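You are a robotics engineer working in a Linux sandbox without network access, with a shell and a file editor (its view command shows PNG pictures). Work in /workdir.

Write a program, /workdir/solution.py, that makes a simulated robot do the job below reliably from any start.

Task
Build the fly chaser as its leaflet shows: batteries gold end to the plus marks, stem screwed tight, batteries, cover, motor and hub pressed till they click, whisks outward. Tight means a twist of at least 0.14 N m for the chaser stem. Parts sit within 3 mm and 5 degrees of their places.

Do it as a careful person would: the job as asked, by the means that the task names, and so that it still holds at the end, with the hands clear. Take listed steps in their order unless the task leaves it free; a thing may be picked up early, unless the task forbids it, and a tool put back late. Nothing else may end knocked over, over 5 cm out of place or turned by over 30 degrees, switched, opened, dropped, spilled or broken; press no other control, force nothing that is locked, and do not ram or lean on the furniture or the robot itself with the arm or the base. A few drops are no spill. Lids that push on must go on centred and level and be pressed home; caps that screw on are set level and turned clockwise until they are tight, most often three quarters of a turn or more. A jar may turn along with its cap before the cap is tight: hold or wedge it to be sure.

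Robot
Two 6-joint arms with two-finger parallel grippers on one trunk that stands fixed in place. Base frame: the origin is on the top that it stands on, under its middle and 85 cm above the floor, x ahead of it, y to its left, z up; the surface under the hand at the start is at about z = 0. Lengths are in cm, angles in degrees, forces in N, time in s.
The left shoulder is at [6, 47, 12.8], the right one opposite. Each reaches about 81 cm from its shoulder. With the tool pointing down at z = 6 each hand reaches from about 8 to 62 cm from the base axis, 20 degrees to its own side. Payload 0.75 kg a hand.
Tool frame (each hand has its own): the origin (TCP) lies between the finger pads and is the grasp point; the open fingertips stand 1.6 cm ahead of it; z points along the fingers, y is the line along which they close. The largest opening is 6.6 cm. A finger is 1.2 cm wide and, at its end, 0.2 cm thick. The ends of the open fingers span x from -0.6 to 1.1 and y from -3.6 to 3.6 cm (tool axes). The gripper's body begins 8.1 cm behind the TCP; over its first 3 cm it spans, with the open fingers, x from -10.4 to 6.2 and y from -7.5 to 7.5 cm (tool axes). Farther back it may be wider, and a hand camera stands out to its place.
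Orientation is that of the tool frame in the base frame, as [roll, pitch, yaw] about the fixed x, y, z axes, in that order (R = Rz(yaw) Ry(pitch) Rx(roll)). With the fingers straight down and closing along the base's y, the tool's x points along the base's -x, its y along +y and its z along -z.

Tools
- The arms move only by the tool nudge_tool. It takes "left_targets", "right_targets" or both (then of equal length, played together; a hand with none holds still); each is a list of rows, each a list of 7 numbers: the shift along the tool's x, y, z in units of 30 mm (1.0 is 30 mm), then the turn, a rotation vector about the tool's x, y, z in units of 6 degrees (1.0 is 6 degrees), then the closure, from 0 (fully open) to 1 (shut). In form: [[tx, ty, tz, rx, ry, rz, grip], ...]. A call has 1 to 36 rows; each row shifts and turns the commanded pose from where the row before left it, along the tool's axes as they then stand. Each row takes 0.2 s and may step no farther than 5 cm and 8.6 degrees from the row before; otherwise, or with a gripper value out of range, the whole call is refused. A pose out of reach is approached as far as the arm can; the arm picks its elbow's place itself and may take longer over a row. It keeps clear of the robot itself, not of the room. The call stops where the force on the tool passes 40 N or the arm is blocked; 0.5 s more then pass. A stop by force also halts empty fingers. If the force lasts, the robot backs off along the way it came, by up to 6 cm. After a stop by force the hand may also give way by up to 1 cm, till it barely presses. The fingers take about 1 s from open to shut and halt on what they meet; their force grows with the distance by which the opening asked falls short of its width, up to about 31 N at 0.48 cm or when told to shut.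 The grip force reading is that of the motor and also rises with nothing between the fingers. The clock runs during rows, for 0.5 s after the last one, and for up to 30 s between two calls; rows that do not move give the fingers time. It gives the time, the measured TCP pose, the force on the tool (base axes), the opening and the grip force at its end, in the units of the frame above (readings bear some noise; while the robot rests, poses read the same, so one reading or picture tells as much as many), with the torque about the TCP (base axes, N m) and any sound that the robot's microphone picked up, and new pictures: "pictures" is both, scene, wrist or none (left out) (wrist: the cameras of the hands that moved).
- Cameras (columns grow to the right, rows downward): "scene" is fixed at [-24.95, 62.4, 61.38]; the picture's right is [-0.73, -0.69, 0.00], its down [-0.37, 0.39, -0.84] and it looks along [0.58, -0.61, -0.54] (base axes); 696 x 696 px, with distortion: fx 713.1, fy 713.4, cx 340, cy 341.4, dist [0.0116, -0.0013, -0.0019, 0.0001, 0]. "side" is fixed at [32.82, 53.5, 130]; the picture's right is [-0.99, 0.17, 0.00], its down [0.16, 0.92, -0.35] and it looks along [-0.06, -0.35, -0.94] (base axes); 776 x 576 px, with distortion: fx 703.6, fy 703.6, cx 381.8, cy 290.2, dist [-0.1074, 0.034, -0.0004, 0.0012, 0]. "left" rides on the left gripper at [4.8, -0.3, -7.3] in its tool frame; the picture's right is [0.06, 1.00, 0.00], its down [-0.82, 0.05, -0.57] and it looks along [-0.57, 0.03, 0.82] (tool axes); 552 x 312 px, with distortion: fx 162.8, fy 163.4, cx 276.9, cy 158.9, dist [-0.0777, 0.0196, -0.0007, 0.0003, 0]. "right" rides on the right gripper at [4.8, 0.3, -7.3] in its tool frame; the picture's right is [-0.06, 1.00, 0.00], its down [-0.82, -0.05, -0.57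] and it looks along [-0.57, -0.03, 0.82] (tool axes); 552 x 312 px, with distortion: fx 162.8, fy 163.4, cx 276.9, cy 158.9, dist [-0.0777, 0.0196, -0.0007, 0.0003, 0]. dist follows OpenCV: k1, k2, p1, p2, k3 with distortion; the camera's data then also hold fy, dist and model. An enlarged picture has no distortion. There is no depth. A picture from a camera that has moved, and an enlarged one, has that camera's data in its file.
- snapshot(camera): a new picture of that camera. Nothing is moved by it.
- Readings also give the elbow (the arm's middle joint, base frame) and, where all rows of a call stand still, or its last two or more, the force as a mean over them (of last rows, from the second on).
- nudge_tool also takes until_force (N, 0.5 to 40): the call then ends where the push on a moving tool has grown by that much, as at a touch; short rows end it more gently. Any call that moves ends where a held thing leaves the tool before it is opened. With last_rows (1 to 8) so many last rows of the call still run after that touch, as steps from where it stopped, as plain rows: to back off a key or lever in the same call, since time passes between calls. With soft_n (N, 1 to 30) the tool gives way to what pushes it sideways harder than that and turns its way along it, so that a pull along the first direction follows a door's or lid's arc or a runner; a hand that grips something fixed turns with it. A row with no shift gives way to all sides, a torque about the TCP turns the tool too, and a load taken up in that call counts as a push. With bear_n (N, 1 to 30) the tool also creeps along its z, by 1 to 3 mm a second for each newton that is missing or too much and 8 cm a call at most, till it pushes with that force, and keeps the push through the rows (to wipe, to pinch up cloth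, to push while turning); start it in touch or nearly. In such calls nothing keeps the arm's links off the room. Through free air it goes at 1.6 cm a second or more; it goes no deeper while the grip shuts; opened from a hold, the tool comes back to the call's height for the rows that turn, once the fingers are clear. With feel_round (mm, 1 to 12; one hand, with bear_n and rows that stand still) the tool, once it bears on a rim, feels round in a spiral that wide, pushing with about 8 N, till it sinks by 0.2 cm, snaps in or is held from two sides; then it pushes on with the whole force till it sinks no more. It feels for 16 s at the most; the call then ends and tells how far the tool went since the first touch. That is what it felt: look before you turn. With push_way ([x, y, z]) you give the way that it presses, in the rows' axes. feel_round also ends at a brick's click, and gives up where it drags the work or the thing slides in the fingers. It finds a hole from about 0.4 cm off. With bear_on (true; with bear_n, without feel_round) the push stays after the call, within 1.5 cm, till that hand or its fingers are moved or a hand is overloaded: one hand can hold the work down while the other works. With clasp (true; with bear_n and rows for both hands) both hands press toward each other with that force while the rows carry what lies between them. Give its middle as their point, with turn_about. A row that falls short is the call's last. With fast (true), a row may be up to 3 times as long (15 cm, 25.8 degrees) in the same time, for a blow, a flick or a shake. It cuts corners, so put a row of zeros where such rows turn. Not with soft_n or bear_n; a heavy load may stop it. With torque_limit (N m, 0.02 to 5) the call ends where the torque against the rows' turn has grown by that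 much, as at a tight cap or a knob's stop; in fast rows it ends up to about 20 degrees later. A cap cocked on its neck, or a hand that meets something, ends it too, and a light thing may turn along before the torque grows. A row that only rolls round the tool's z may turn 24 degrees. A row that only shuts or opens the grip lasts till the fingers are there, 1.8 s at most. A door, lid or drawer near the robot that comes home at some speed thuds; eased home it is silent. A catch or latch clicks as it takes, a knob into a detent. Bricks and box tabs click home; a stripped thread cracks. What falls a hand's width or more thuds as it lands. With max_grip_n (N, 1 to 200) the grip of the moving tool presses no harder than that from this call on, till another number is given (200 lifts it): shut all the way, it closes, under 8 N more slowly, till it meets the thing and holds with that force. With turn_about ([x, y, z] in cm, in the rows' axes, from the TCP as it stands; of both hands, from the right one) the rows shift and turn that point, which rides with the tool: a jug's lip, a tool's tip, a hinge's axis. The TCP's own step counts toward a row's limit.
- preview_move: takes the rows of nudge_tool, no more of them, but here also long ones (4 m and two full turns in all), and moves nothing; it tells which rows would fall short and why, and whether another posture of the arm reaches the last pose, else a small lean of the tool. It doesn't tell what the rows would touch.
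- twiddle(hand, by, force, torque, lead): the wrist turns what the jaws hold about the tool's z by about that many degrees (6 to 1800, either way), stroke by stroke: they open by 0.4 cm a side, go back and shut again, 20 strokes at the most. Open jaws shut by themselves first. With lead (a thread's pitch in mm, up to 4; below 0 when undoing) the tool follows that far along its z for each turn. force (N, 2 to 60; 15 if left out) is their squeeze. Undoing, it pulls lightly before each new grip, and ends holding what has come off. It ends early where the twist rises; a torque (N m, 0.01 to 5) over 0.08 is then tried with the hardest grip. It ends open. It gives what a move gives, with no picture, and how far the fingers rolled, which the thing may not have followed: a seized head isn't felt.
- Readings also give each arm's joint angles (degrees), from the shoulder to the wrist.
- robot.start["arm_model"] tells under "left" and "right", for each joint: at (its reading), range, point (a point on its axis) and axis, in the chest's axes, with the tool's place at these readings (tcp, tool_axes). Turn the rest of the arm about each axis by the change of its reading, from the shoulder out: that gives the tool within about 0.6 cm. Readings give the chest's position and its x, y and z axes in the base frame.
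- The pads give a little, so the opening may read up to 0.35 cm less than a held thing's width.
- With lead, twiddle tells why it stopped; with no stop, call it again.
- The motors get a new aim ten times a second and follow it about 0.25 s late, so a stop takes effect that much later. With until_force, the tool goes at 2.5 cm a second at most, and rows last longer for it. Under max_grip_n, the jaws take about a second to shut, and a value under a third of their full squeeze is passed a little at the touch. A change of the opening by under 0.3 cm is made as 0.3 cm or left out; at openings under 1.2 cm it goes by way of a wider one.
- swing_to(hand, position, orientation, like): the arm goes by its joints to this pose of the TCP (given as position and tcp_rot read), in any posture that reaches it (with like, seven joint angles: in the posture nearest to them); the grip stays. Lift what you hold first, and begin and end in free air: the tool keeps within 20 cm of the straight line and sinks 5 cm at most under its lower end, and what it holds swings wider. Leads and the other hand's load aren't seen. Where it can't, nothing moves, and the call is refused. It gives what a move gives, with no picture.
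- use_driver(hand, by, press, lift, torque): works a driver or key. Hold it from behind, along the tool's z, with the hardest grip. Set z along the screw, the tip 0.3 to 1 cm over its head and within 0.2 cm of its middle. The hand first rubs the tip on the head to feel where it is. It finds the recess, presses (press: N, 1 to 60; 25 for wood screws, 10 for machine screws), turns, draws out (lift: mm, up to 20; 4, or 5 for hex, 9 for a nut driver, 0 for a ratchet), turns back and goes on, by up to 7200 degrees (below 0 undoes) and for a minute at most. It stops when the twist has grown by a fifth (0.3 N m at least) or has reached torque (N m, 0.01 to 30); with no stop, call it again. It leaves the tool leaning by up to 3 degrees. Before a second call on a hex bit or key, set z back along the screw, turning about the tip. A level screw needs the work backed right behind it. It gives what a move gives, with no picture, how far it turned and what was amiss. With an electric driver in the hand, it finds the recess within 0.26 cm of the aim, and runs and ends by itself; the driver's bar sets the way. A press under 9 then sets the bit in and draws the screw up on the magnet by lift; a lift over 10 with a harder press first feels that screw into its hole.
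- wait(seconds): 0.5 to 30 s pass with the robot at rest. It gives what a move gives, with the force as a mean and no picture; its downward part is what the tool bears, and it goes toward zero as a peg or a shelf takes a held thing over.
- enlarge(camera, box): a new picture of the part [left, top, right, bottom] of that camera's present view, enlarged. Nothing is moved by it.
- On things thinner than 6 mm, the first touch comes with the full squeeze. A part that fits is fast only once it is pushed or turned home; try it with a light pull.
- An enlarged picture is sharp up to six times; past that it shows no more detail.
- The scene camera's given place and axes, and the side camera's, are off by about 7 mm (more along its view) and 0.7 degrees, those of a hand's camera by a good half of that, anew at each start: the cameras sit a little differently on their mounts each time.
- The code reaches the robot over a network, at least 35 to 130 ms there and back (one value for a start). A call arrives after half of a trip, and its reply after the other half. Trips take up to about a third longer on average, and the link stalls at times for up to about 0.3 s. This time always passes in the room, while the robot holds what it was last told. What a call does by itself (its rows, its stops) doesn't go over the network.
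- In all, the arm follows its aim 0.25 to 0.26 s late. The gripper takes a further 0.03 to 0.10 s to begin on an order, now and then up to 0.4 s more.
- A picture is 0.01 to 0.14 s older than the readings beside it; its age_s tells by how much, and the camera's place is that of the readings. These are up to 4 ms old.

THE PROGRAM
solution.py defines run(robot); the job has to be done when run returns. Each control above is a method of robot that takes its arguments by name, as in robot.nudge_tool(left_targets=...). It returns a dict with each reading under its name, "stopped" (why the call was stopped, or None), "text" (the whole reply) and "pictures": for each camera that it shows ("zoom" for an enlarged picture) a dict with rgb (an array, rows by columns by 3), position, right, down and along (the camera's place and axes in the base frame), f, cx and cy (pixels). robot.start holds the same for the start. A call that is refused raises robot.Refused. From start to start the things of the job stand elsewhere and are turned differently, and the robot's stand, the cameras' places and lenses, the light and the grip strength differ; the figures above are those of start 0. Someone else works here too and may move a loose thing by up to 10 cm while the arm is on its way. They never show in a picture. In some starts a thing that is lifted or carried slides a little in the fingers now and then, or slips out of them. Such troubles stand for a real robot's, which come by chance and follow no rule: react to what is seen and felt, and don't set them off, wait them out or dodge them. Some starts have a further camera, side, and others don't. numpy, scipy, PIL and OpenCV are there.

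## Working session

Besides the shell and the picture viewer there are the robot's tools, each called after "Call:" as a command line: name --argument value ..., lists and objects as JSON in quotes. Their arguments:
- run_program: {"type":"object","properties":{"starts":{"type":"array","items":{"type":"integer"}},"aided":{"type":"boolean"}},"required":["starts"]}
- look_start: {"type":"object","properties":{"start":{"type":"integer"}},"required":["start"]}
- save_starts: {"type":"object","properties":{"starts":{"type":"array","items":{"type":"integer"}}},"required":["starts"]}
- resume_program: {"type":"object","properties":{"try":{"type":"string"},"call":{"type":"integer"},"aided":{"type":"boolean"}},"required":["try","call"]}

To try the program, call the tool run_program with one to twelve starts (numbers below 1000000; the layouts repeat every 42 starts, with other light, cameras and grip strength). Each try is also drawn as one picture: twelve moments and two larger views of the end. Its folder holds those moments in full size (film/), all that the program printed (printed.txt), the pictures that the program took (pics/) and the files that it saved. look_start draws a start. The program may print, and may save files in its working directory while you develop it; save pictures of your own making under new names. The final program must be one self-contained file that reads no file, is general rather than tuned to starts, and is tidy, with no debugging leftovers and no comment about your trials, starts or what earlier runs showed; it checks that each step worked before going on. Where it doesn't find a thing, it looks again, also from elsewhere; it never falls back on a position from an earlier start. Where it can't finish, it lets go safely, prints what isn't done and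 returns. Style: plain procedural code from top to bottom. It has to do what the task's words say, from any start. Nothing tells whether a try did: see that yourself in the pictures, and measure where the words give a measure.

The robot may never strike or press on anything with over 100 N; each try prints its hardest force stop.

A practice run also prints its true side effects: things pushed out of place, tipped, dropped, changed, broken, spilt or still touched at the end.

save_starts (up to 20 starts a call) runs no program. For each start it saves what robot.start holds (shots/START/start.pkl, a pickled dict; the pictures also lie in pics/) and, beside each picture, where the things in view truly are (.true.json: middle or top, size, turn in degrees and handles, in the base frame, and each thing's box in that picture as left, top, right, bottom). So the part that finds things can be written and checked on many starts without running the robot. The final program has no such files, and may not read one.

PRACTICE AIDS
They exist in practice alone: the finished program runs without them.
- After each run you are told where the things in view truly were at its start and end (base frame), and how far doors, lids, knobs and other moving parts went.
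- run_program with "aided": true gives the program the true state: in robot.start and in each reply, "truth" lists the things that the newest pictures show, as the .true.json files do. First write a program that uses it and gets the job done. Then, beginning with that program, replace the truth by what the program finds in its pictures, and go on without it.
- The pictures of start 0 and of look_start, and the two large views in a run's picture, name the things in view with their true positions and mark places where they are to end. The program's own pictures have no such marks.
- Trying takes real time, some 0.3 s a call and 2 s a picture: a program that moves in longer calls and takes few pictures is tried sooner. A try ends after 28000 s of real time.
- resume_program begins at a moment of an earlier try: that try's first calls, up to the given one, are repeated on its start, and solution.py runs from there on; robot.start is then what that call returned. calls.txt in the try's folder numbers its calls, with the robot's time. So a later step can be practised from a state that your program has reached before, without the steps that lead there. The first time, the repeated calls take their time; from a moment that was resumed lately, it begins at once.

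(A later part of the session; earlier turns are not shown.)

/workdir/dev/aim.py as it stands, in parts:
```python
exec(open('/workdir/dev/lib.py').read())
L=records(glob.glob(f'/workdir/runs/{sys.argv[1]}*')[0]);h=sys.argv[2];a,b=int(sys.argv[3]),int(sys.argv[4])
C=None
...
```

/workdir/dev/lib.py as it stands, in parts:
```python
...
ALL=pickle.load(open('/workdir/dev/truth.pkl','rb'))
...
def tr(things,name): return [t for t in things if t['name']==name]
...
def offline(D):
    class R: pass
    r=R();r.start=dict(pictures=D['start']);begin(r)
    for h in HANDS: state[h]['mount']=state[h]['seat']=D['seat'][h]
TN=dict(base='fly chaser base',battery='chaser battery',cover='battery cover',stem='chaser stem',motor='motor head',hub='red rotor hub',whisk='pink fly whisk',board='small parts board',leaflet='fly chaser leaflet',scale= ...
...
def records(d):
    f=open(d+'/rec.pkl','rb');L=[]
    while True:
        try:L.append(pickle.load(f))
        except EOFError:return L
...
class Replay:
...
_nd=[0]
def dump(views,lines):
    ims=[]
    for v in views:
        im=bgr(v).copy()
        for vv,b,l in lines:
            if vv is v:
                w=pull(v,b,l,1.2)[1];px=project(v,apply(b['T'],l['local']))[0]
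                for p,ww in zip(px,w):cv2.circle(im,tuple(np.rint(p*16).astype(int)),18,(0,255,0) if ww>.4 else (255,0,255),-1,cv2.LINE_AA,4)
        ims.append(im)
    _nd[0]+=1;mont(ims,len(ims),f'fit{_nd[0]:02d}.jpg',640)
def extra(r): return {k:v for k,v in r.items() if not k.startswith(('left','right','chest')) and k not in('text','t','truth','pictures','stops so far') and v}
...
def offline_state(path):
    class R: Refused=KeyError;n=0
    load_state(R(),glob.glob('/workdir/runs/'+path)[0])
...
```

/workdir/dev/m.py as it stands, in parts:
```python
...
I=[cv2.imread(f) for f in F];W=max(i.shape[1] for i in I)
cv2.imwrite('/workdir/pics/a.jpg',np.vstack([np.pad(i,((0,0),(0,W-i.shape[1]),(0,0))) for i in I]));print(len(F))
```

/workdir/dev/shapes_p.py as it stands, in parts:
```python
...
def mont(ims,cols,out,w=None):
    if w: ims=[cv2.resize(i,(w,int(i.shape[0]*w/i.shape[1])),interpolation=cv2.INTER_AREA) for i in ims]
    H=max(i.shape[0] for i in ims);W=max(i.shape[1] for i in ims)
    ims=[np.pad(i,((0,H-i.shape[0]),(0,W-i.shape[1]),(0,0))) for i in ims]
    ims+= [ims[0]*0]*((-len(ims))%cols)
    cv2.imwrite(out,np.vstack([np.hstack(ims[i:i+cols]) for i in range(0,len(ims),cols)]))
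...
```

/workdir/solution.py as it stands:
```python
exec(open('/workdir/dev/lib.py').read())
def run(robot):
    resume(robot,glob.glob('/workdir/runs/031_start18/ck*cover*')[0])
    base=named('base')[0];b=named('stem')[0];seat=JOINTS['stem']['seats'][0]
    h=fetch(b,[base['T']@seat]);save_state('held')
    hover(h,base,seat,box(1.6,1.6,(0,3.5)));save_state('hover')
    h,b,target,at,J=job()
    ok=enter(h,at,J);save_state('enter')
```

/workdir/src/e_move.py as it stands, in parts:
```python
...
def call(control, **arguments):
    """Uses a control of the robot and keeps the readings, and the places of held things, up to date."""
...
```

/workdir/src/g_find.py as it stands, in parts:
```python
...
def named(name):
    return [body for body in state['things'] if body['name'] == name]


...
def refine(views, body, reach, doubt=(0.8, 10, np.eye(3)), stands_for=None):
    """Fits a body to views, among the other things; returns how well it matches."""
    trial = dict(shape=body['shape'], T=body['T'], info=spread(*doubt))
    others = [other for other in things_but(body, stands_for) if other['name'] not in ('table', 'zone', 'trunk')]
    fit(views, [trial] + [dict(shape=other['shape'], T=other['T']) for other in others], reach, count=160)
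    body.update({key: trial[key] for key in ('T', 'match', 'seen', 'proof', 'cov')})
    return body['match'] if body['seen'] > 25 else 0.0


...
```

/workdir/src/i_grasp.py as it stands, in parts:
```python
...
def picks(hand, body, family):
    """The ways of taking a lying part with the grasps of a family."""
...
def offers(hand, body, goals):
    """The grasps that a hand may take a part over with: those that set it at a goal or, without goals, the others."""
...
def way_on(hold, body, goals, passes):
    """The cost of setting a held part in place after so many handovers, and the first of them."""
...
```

Call:
resume_program --try "031_start18" --call 400 --aided true

```text
start 18: the program crashed; ended at 459 s after 81 calls; force stops 0; side effects: fly stem is still touched; picture: runs/036_start18/film.png
truly, at the start (base frame, cm): fly chaser base middle [29.7, 2.5, 2.9], turned 115.0 degrees; pink fly whisk middle [32.2, 22.4, 2.4], turned -90.0 degrees; pink fly whisk middle [43.5, 20.4, 0.9], turned -70.0 degrees; chaser battery middle [23.1, 35.1, 0.7], turned -14.0 degrees; chaser battery middle [24.8, 21.6, 1.7], turned -89.0 degrees; battery cover middle [23.1, -15.7, 2.8], turned -27.0 degrees; chaser stem middle [37.7, -14.0, 7.5], turned 90.0 degrees; motor head middle [40.3, 5.4, 2.4], turned -134.0 degrees; red rotor hub middle [23.0, -24.9, 1.6], turned 140.0 degrees; market dial scale pan middle [62.9, 24.2, 20.3], slid to -0.0 (shut 0.0, open 1.6); cookie can lid middle [26.8, 39.2, 0.2], turned 93.0 degrees; market dial scale middle [62.6, 24.3, 8.5], turned -101.0 degrees; small parts board middle [32.2, 1.0, 1.6], turned -90.0 degrees; label printer roll cover middle [58.3, 42.0, 10.4], turned to -0.0 degrees (shut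 0.0, open 100.0); label printer middle [53.2, 42.0, 5.1], turned -90.0 degrees; empty cookie can middle [27.0, 49.0, 5.0], turned 90.0 degrees
truly, at the end (base frame, cm): fly chaser base middle [29.7, 2.5, 2.9], turned 114.0 degrees; pink fly whisk middle [32.2, 22.4, 2.4], turned -90.0 degrees; pink fly whisk middle [43.6, 20.4, 0.9], turned -69.0 degrees; battery cover middle [30.9, -0.3, 5.0], turned 114.0 degrees; chaser stem middle [17.9, 0.6, 23.7], turned -114.0 degrees; motor head middle [40.2, 5.4, 2.4], turned -134.0 degrees; red rotor hub middle [23.0, -24.9, 1.6], turned 140.0 degrees; small parts board middle [32.2, 1.0, 1.6], turned -90.0 degrees; fly chaser leaflet middle [56.8, -9.6, 13.3], turned -92.0 degrees
truly, parts that move: market dial scale pan slides from 0 (shut) to 16 (open) mm: -0 at the start, -0 to -0 on the way, -0 at the end; label printer roll cover turns from 0 (shut) to 100 (open) degrees: -0 at the start, -0 to -0 on the way, -0 at the end; label printer print button slides from 0 (shut) to 2 (open) mm: -0 at the start, -0 to -0 on the way, -0 at the end; can seamer lifting lever turns from 0 (shut) to 50 (open) degrees: 0 at the start, 0 to 0 on the way, 0 at the end; impulse bag sealer press arm turns from -24 (shut) to 0 (open) degrees: -24 at the start, -24 to -24 on the way, -24 at the end; impulse bag sealer film dial turns from 0 (shut) to 90 (open) degrees: 0 at the start, 0 to 0 on the way, 0 at the end
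Traceback (most recent call last):
  File "solution.py", line 5, in run
    h=fetch(b,[base['T']@seat]);save_state('held')
  File "<string>", line 128, in fetch
  File "/workdir/src/j_hold.py", line 121, in hand_over
    take(body, meeting)
    ~~~~^^^^^^^^^^^^^^^
  File "/workdir/src/j_hold.py", line 59, in take
    raise Trouble(f"the {body['name']} is not where it was seen")
<run_path>.Trouble: the stem is not where it was seen
```

```bash
cd /workdir; cat runs/036_start18/log.txt; ls runs/036_start18/ck*
```

```text
409 stem     m0.57 d[-1.07  0.16  0.03] yaw -96 tilt 0/0
409 plan left 33.2 [ 0.61 -0.27 -0.74]
419 hover 0.53 [ 0.07  0.09  0.17  0.41 -0.45  0.49]
429 creep 184:14,1 157:1,8 138:4,-3 129:1,5 107:-2,1 85:-6,-2 59:2,6 47:-2,-2 21:3,-4 [-0.03 -0.08 -0.06]
429 at [ 0.02  0.08  0.06  0.29 -0.5   0.09]
430 shut 2.07 33.5
433 held 0.22 [ 0.12 -0.01 -0.18  0.12  0.54 -0.33] [0.03 0.02 0.01 0.12 0.12 1.5 ]
442 air 0.34 [ 0.23  0.48 -0.31  0.4   4.13  2.36]
448 hover 0.62 [-0.28 -0.26  0.01 -0.36 -0.25 -2.03]
459 creep 173:0,3 153:-2,3 124:-1,3 105:-1,2 107:-3,-3 73:-3,-3 47:0,4 46:-2,-2 15:1,3 15:-2,-1 [0.01 0.   0.24]
459 at [-0.01 -0.   -0.24 -0.04  0.06 -0.06]
460 shut 1.85 33.8
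466 held 0.66 [-0.36 -0.14 -0.51 -0.17 -2.33  0.46] [0.1  0.1  0.07 1.47 1.46 0.1 ]
475 air 0.43 [-0.22  0.02  0.3  -0.15  1.28  0.38]ls: cannot access 'runs/036_start18/ck*': No such file or directory
```

```bash
cd /workdir; cat > dev/t.py <<'E'
exec(open('/workdir/dev/lib.py').read())
offline_state('031_start18/ck*cover*')
base=named('base')[0];b=named('stem')[0];G=[base['T']@JOINTS['stem']['seats'][0]]
for h in HANDS:
    print(h,'offers',len(offers(h,b,G)),min([o['cost'] for o in offers(h,b,G)],default=None))
    for f in GRASPS['stem']:
        P=sorted(picks(h,b,f),key=lambda p:p['cost']);print(len(P),[round(p['cost'],1) for p in P[:5]])
        for p in P[:3]:print('   ',p['grasp'][:3,3],p['grasp'][:3,2],p['grasp'][:3,0],way_on(p,b,G,1)[0])
E
python dev/t.py; cat > dev/v.py <<'E'
exec(open('/workdir/dev/lib.py').read())
d=glob.glob(f'/workdir/runs/{sys.argv[1]}*')[0];L=records(d);n0=int(open(d+'/calls.txt').read().split('\n')[-2].split()[0])-sum(not isinstance(r,str) for _,_,r in L)+1
ims=[];n=n0-1
for nm,k,r in L:
    if isinstance(r,str):continue
    n+=1
    if nm=='enlarge' and any(int(a.split('-')[0])<=n<=int(a.split('-')[-1]) for a in sys.argv[2:]):
        im=cv2.imdecode(r['pictures']['zoom']['rgb'],-1)[...,::-1].copy();cv2.putText(im,str(n),(5,30),0,1,(0,255,255),2);ims.append(im)
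mont(ims,min(len(ims),3),'/workdir/pics/a.jpg',480)
E
python dev/v.py 036 400-490
```

```text
left offers 180 0.3360694157877781
0 []
8 [np.float64(7.8), np.float64(7.8), np.float64(9.0), np.float64(9.0), np.float64(9.3)]
    [-0.6   0.27  6.42] [ 0.61 -0.27 -0.74] [ 0.68 -0.3   0.67] inf
    [-0.29  0.21  6.69] [ 0.54 -0.39 -0.74] [-0.6   0.44 -0.67] inf
    [-0.6   0.27  7.03] [ 0.61 -0.27 -0.74] [-0.68  0.3  -0.67] inf
right offers 0 None
6 [np.float64(0.0), np.float64(0.0), np.float64(1.2), np.float64(1.2), np.float64(2.4)]
    [ 0.    0.   11.08] [ 0.  0. -1.] [ 0.91 -0.41  0.  ] inf
    [ 0.    0.   11.08] [ 0.  0. -1.] [-0.91  0.41  0.  ] inf
    [ 0.    0.   11.38] [ 0.  0. -1.] [ 0.91 -0.41  0.  ] inf
8 [np.float64(7.8), np.float64(7.8), np.float64(9.0), np.float64(9.0), np.float64(9.3)]
    [ 0.32 -0.14  6.69] [-0.61  0.27 -0.74] [ 0.68 -0.3  -0.67] inf
    [-0.6   0.27  6.42] [ 0.61 -0.27 -0.74] [ 0.68 -0.3   0.67] inf
    [ 0.6  -0.27  7.03] [-0.61  0.27 -0.74] [ 0.68 -0.3  -0.67] inf
```

View /workdir/pics/a.jpg

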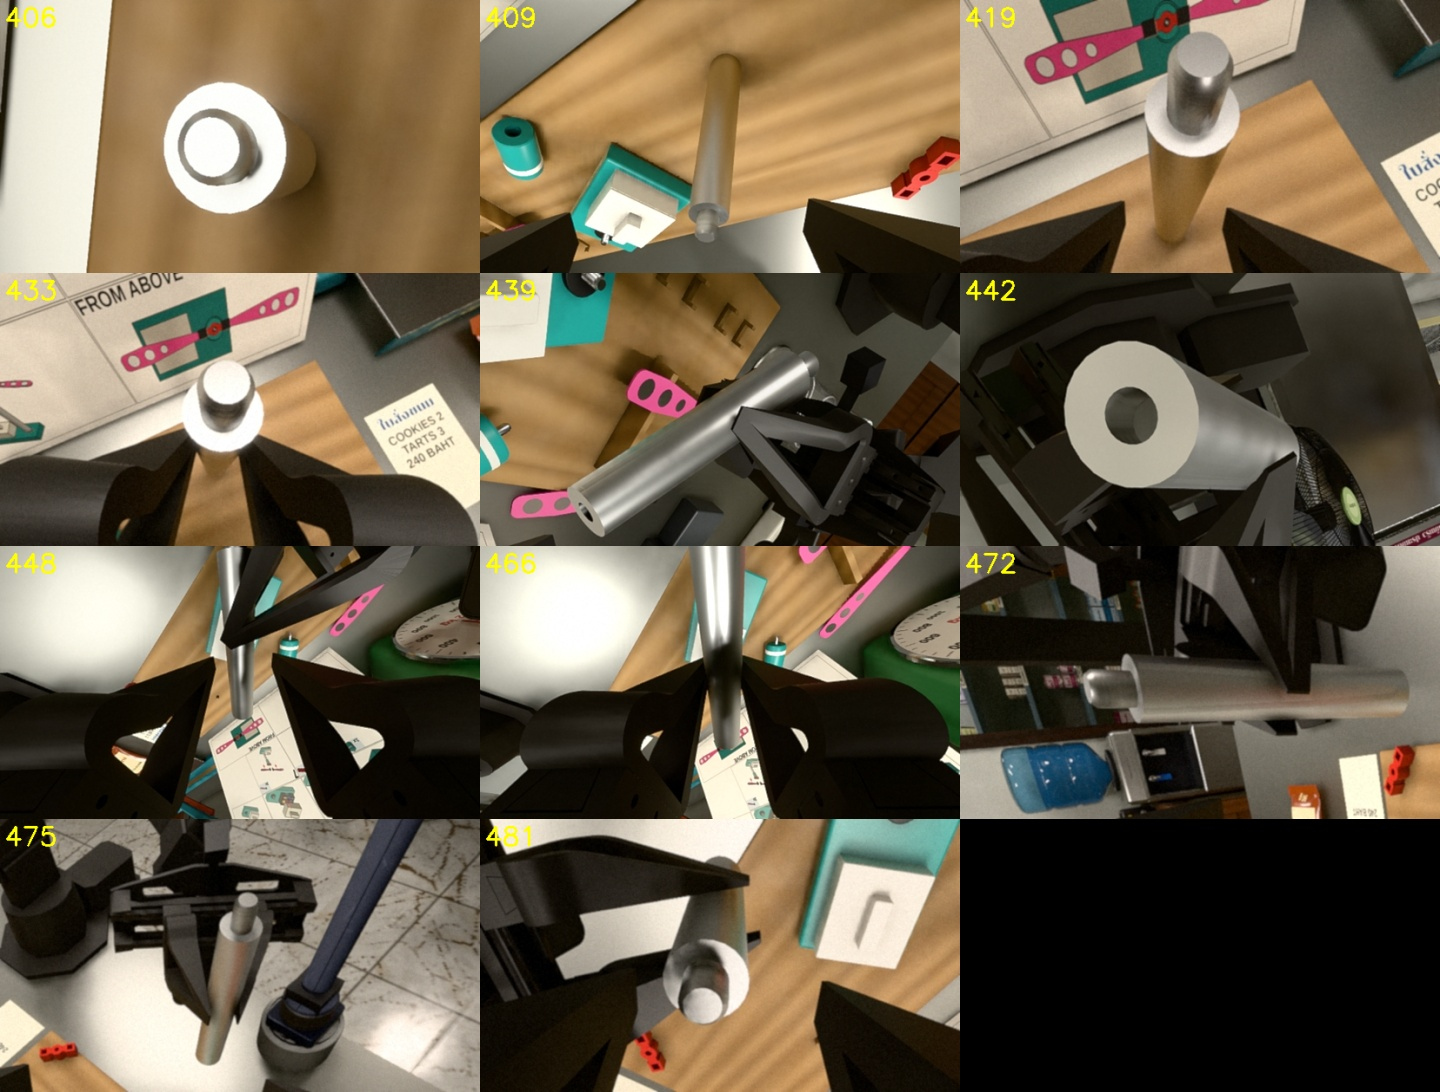

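```bash
cd /workdir; cat > dev/replay.py <<'E'
"""replay.py RUN [solution]: replays a run offline in /tmp/rp_startN with the present src; every refine is drawn"""
import sys,os,glob,shutil
d=glob.glob(f'/workdir/runs/{sys.argv[1]}*')[0];w='/tmp/rp_'+d.split('_')[-1];shutil.rmtree(w,ignore_errors=True);os.makedirs(w);os.chdir(w)
exec(open(sys.argv[2] if len(sys.argv)>2 else d+'/solution.py').read())
DRAW[0]=True
try:run(Replay(d))
except Diverged as e:print('diverged',e)
except Trouble as e:print('trouble',e)
E
python - <<'E'
s=open('/workdir/src/g_find.py').read()
s=s.replace("""    fit(views, [trial] + [dict(shape=other['shape'], T=other['T']) for other in others], reach, count=160)
""","""    lines = fit(views, [trial] + [dict(shape=other['shape'], T=other['T']) for other in others], reach, count=160)
    if DRAW[0] and reach != 10 or DRAW[0] > 1: dump(views, lines)  # debug
""")
open('/workdir/src/g_find.py','w').write(s)
s=open('/workdir/dev/lib.py').read()
s+="DRAW=[False]\n"
s=s.replace("""_nd[0]+=1;mont(ims,len(ims),f'fit{_nd[0]:02d}.jpg',640)""","""_nd[0]+=1;mont(ims,len(ims),f"fit{getattr(state['robot'],'n',0):04d}_{_nd[0]:03d}.jpg",640)""")
open('/workdir/dev/lib.py','w').write(s)
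E
cat > dev/m.py <<'E'
"""m.py RUN|dir call... : the last fit picture at each of these calls"""
import sys,glob,cv2,numpy as np
d=sys.argv[1] if sys.argv[1][0]=='/' else glob.glob(f'/workdir/runs/{sys.argv[1]}*')[0]
F=[sorted(glob.glob(d+f'/fit{int(k):04d}_*.jpg'))[-1] for k in sys.argv[2:]]
I=[cv2.imread(f) for f in F];T=[i[:,k:k+640] for i in I for k in range(0,i.shape[1],640)]
T+=[T[0]*0]*(len(T)%2)
cv2.imwrite('/workdir/pics/a.jpg',np.vstack([np.hstack(T[k:k+2]) for k in range(0,len(T),2)]))
E
python dev/replay.py 036; python dev/m.py /tmp/rp_start18 442 475 433 481
```

```text
409 stem     m0.57 d[-1.07  0.16  0.03] yaw -96 tilt 0/0
409 plan left 33.2 [ 0.61 -0.27 -0.74]
419 hover 0.53 [ 0.07  0.09  0.17  0.41 -0.45  0.49]
429 creep 184:14,1 157:1,8 138:4,-3 129:1,5 107:-2,1 85:-6,-2 59:2,6 47:-2,-2 21:3,-4 [-0.03 -0.08 -0.06]
429 at [ 0.02  0.08  0.06  0.29 -0.5   0.09]
430 shut 2.07 33.5
433 held 0.22 [ 0.12 -0.01 -0.18  0.12  0.54 -0.33] [0.03 0.02 0.01 0.12 0.12 1.5 ]
442 air 0.34 [ 0.23  0.48 -0.31  0.4   4.13  2.36]
448 hover 0.62 [-0.28 -0.26  0.01 -0.36 -0.25 -2.03]
459 creep 173:0,3 153:-2,3 124:-1,3 105:-1,2 107:-3,-3 73:-3,-3 47:0,4 46:-2,-2 15:1,3 15:-2,-1 [0.01 0.   0.24]
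459 at [-0.01 -0.   -0.24 -0.04  0.06 -0.06]
460 shut 1.85 33.8
466 held 0.66 [-0.36 -0.14 -0.51 -0.17 -2.33  0.46] [0.1  0.1  0.07 1.47 1.46 0.1 ]
475 air 0.43 [-0.22  0.02  0.3  -0.15  1.28  0.38]
trouble the stem is not where it was seen
```

View /workdir/pics/a.jpg

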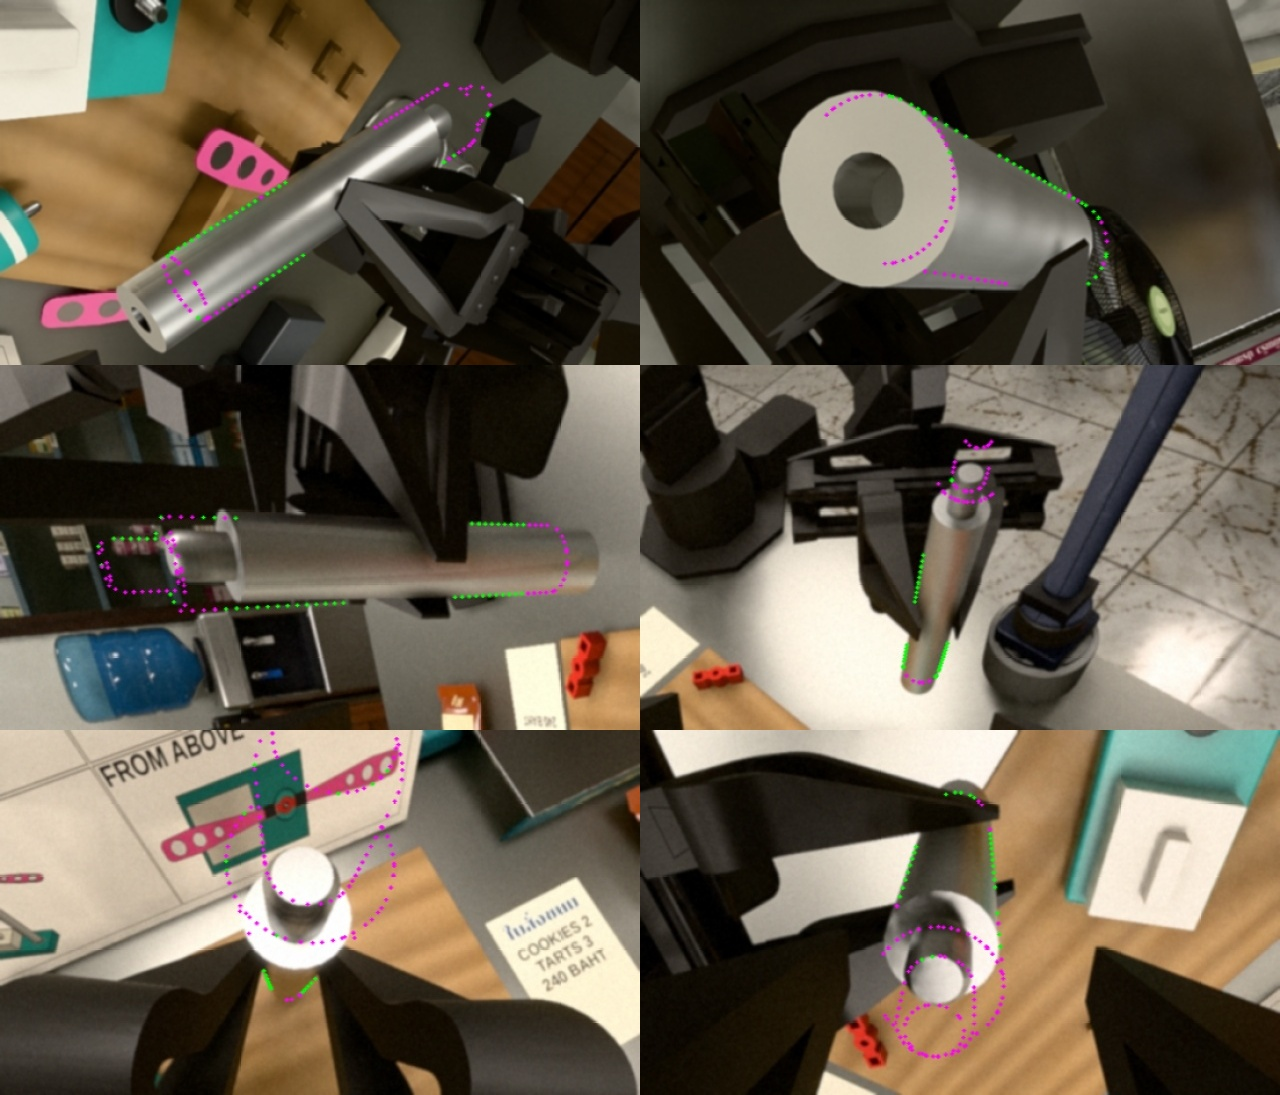

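```bash
cd /workdir; cat > dev/t.py <<'E'
exec(open('/workdir/dev/lib.py').read())
L=records('/workdir/runs/030_start18')
for n,k,r in L[-2:]:print(n,r['stopped'],r['right_opening'],r['right_grip_force'],r.get('heard'))
print(L[-1][2]['text'][:900])
print(ALL[18][0])
for s in range(42):
    b=tr(ALL[s],TN['base'])[0];st=tr(ALL[s],TN['stem'])[0];B=tr(ALL[s],TN['board'])[0]
    print(s,np.array(st['centre'])-B['centre'],st['tilt'],end=' | ') if s<6 else 0
E
python dev/t.py; python - <<'E'
import cv2
im=cv2.imread('/workdir/runs/032_start18/film/11_392s.png')[130:200,295:365];cv2.imwrite('/workdir/pics/b.png',cv2.resize(im,None,fx=5,fy=5,interpolation=cv2.INTER_CUBIC))
E
```

```text
nudge_tool None 1.29 33.1 None
nudge_tool stopped in row 6 (right hand): the held thing left the tool; the commanded pose is now the measured one 0.0 26.0 None
t: 335.5
left_position: [34.28, 11.72, 14.2]
left_tcp_rot: [-117.1, 1.7, 164.6]
left_force: [-0.5, 0.2, 0.3]
left_ft_torque: [0.0, 0.04, 0.01]
left_opening: 6.58
left_grip_force: 0.0
left_joint angles: [28.9, 13.6, 0.0, 111.5, 74.1, 63.7, -29.9]
left_elbow: [17.29, 40.81, 40.61]
right_position: [30.38, 0.82, 16.98]
right_tcp_rot: [-178.2, 2.2, -65.6]
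right_force: [0.2, 3.0, 0.2]
right_ft_torque: [0.03, -0.08, -0.03]
right_opening: 0.0
right_grip_force: 26.0
right_joint angles: [62.8, 37.5, 0.0, 44.9, 0.6, 94.9, -51.6]
right_elbow: [16.5, -26.6, 33.01]
right joints allow a turn about the tool's z of: [220.0, -120.0]
chest position: [-0.01, 0.01, 12.82]
chest axes: [[1.0, 0.0, 0.0], [0.0, 1.0, 0.0], [0.0, 0.0, 1.0]]
stopped in row 6 (right hand): the held thing left the tool; the commanded pose is now the measured one
{'name': 'fly chaser base', 'centre': [29.7, 2.5, 2.9], 'size': [14.6, 9.0, 4.2], 'yaw': 115.0, 'tilt': 0, 'foot_top_z': [0.8, 5.1], 'box': [42, -8, 197, 92]}
0 [  5.5 -15.    5.9] 0 | Traceback (most recent call last):
  File "/workdir/dev/t.py", line 7, in <module>
    b=tr(ALL[s],TN['base'])[0];st=tr(ALL[s],TN['stem'])[0];B=tr(ALL[s],TN['board'])[0]
                                                             ~~~~~~~~~~~~~~~~~~~~~~^^^
IndexError: list index out of range
```

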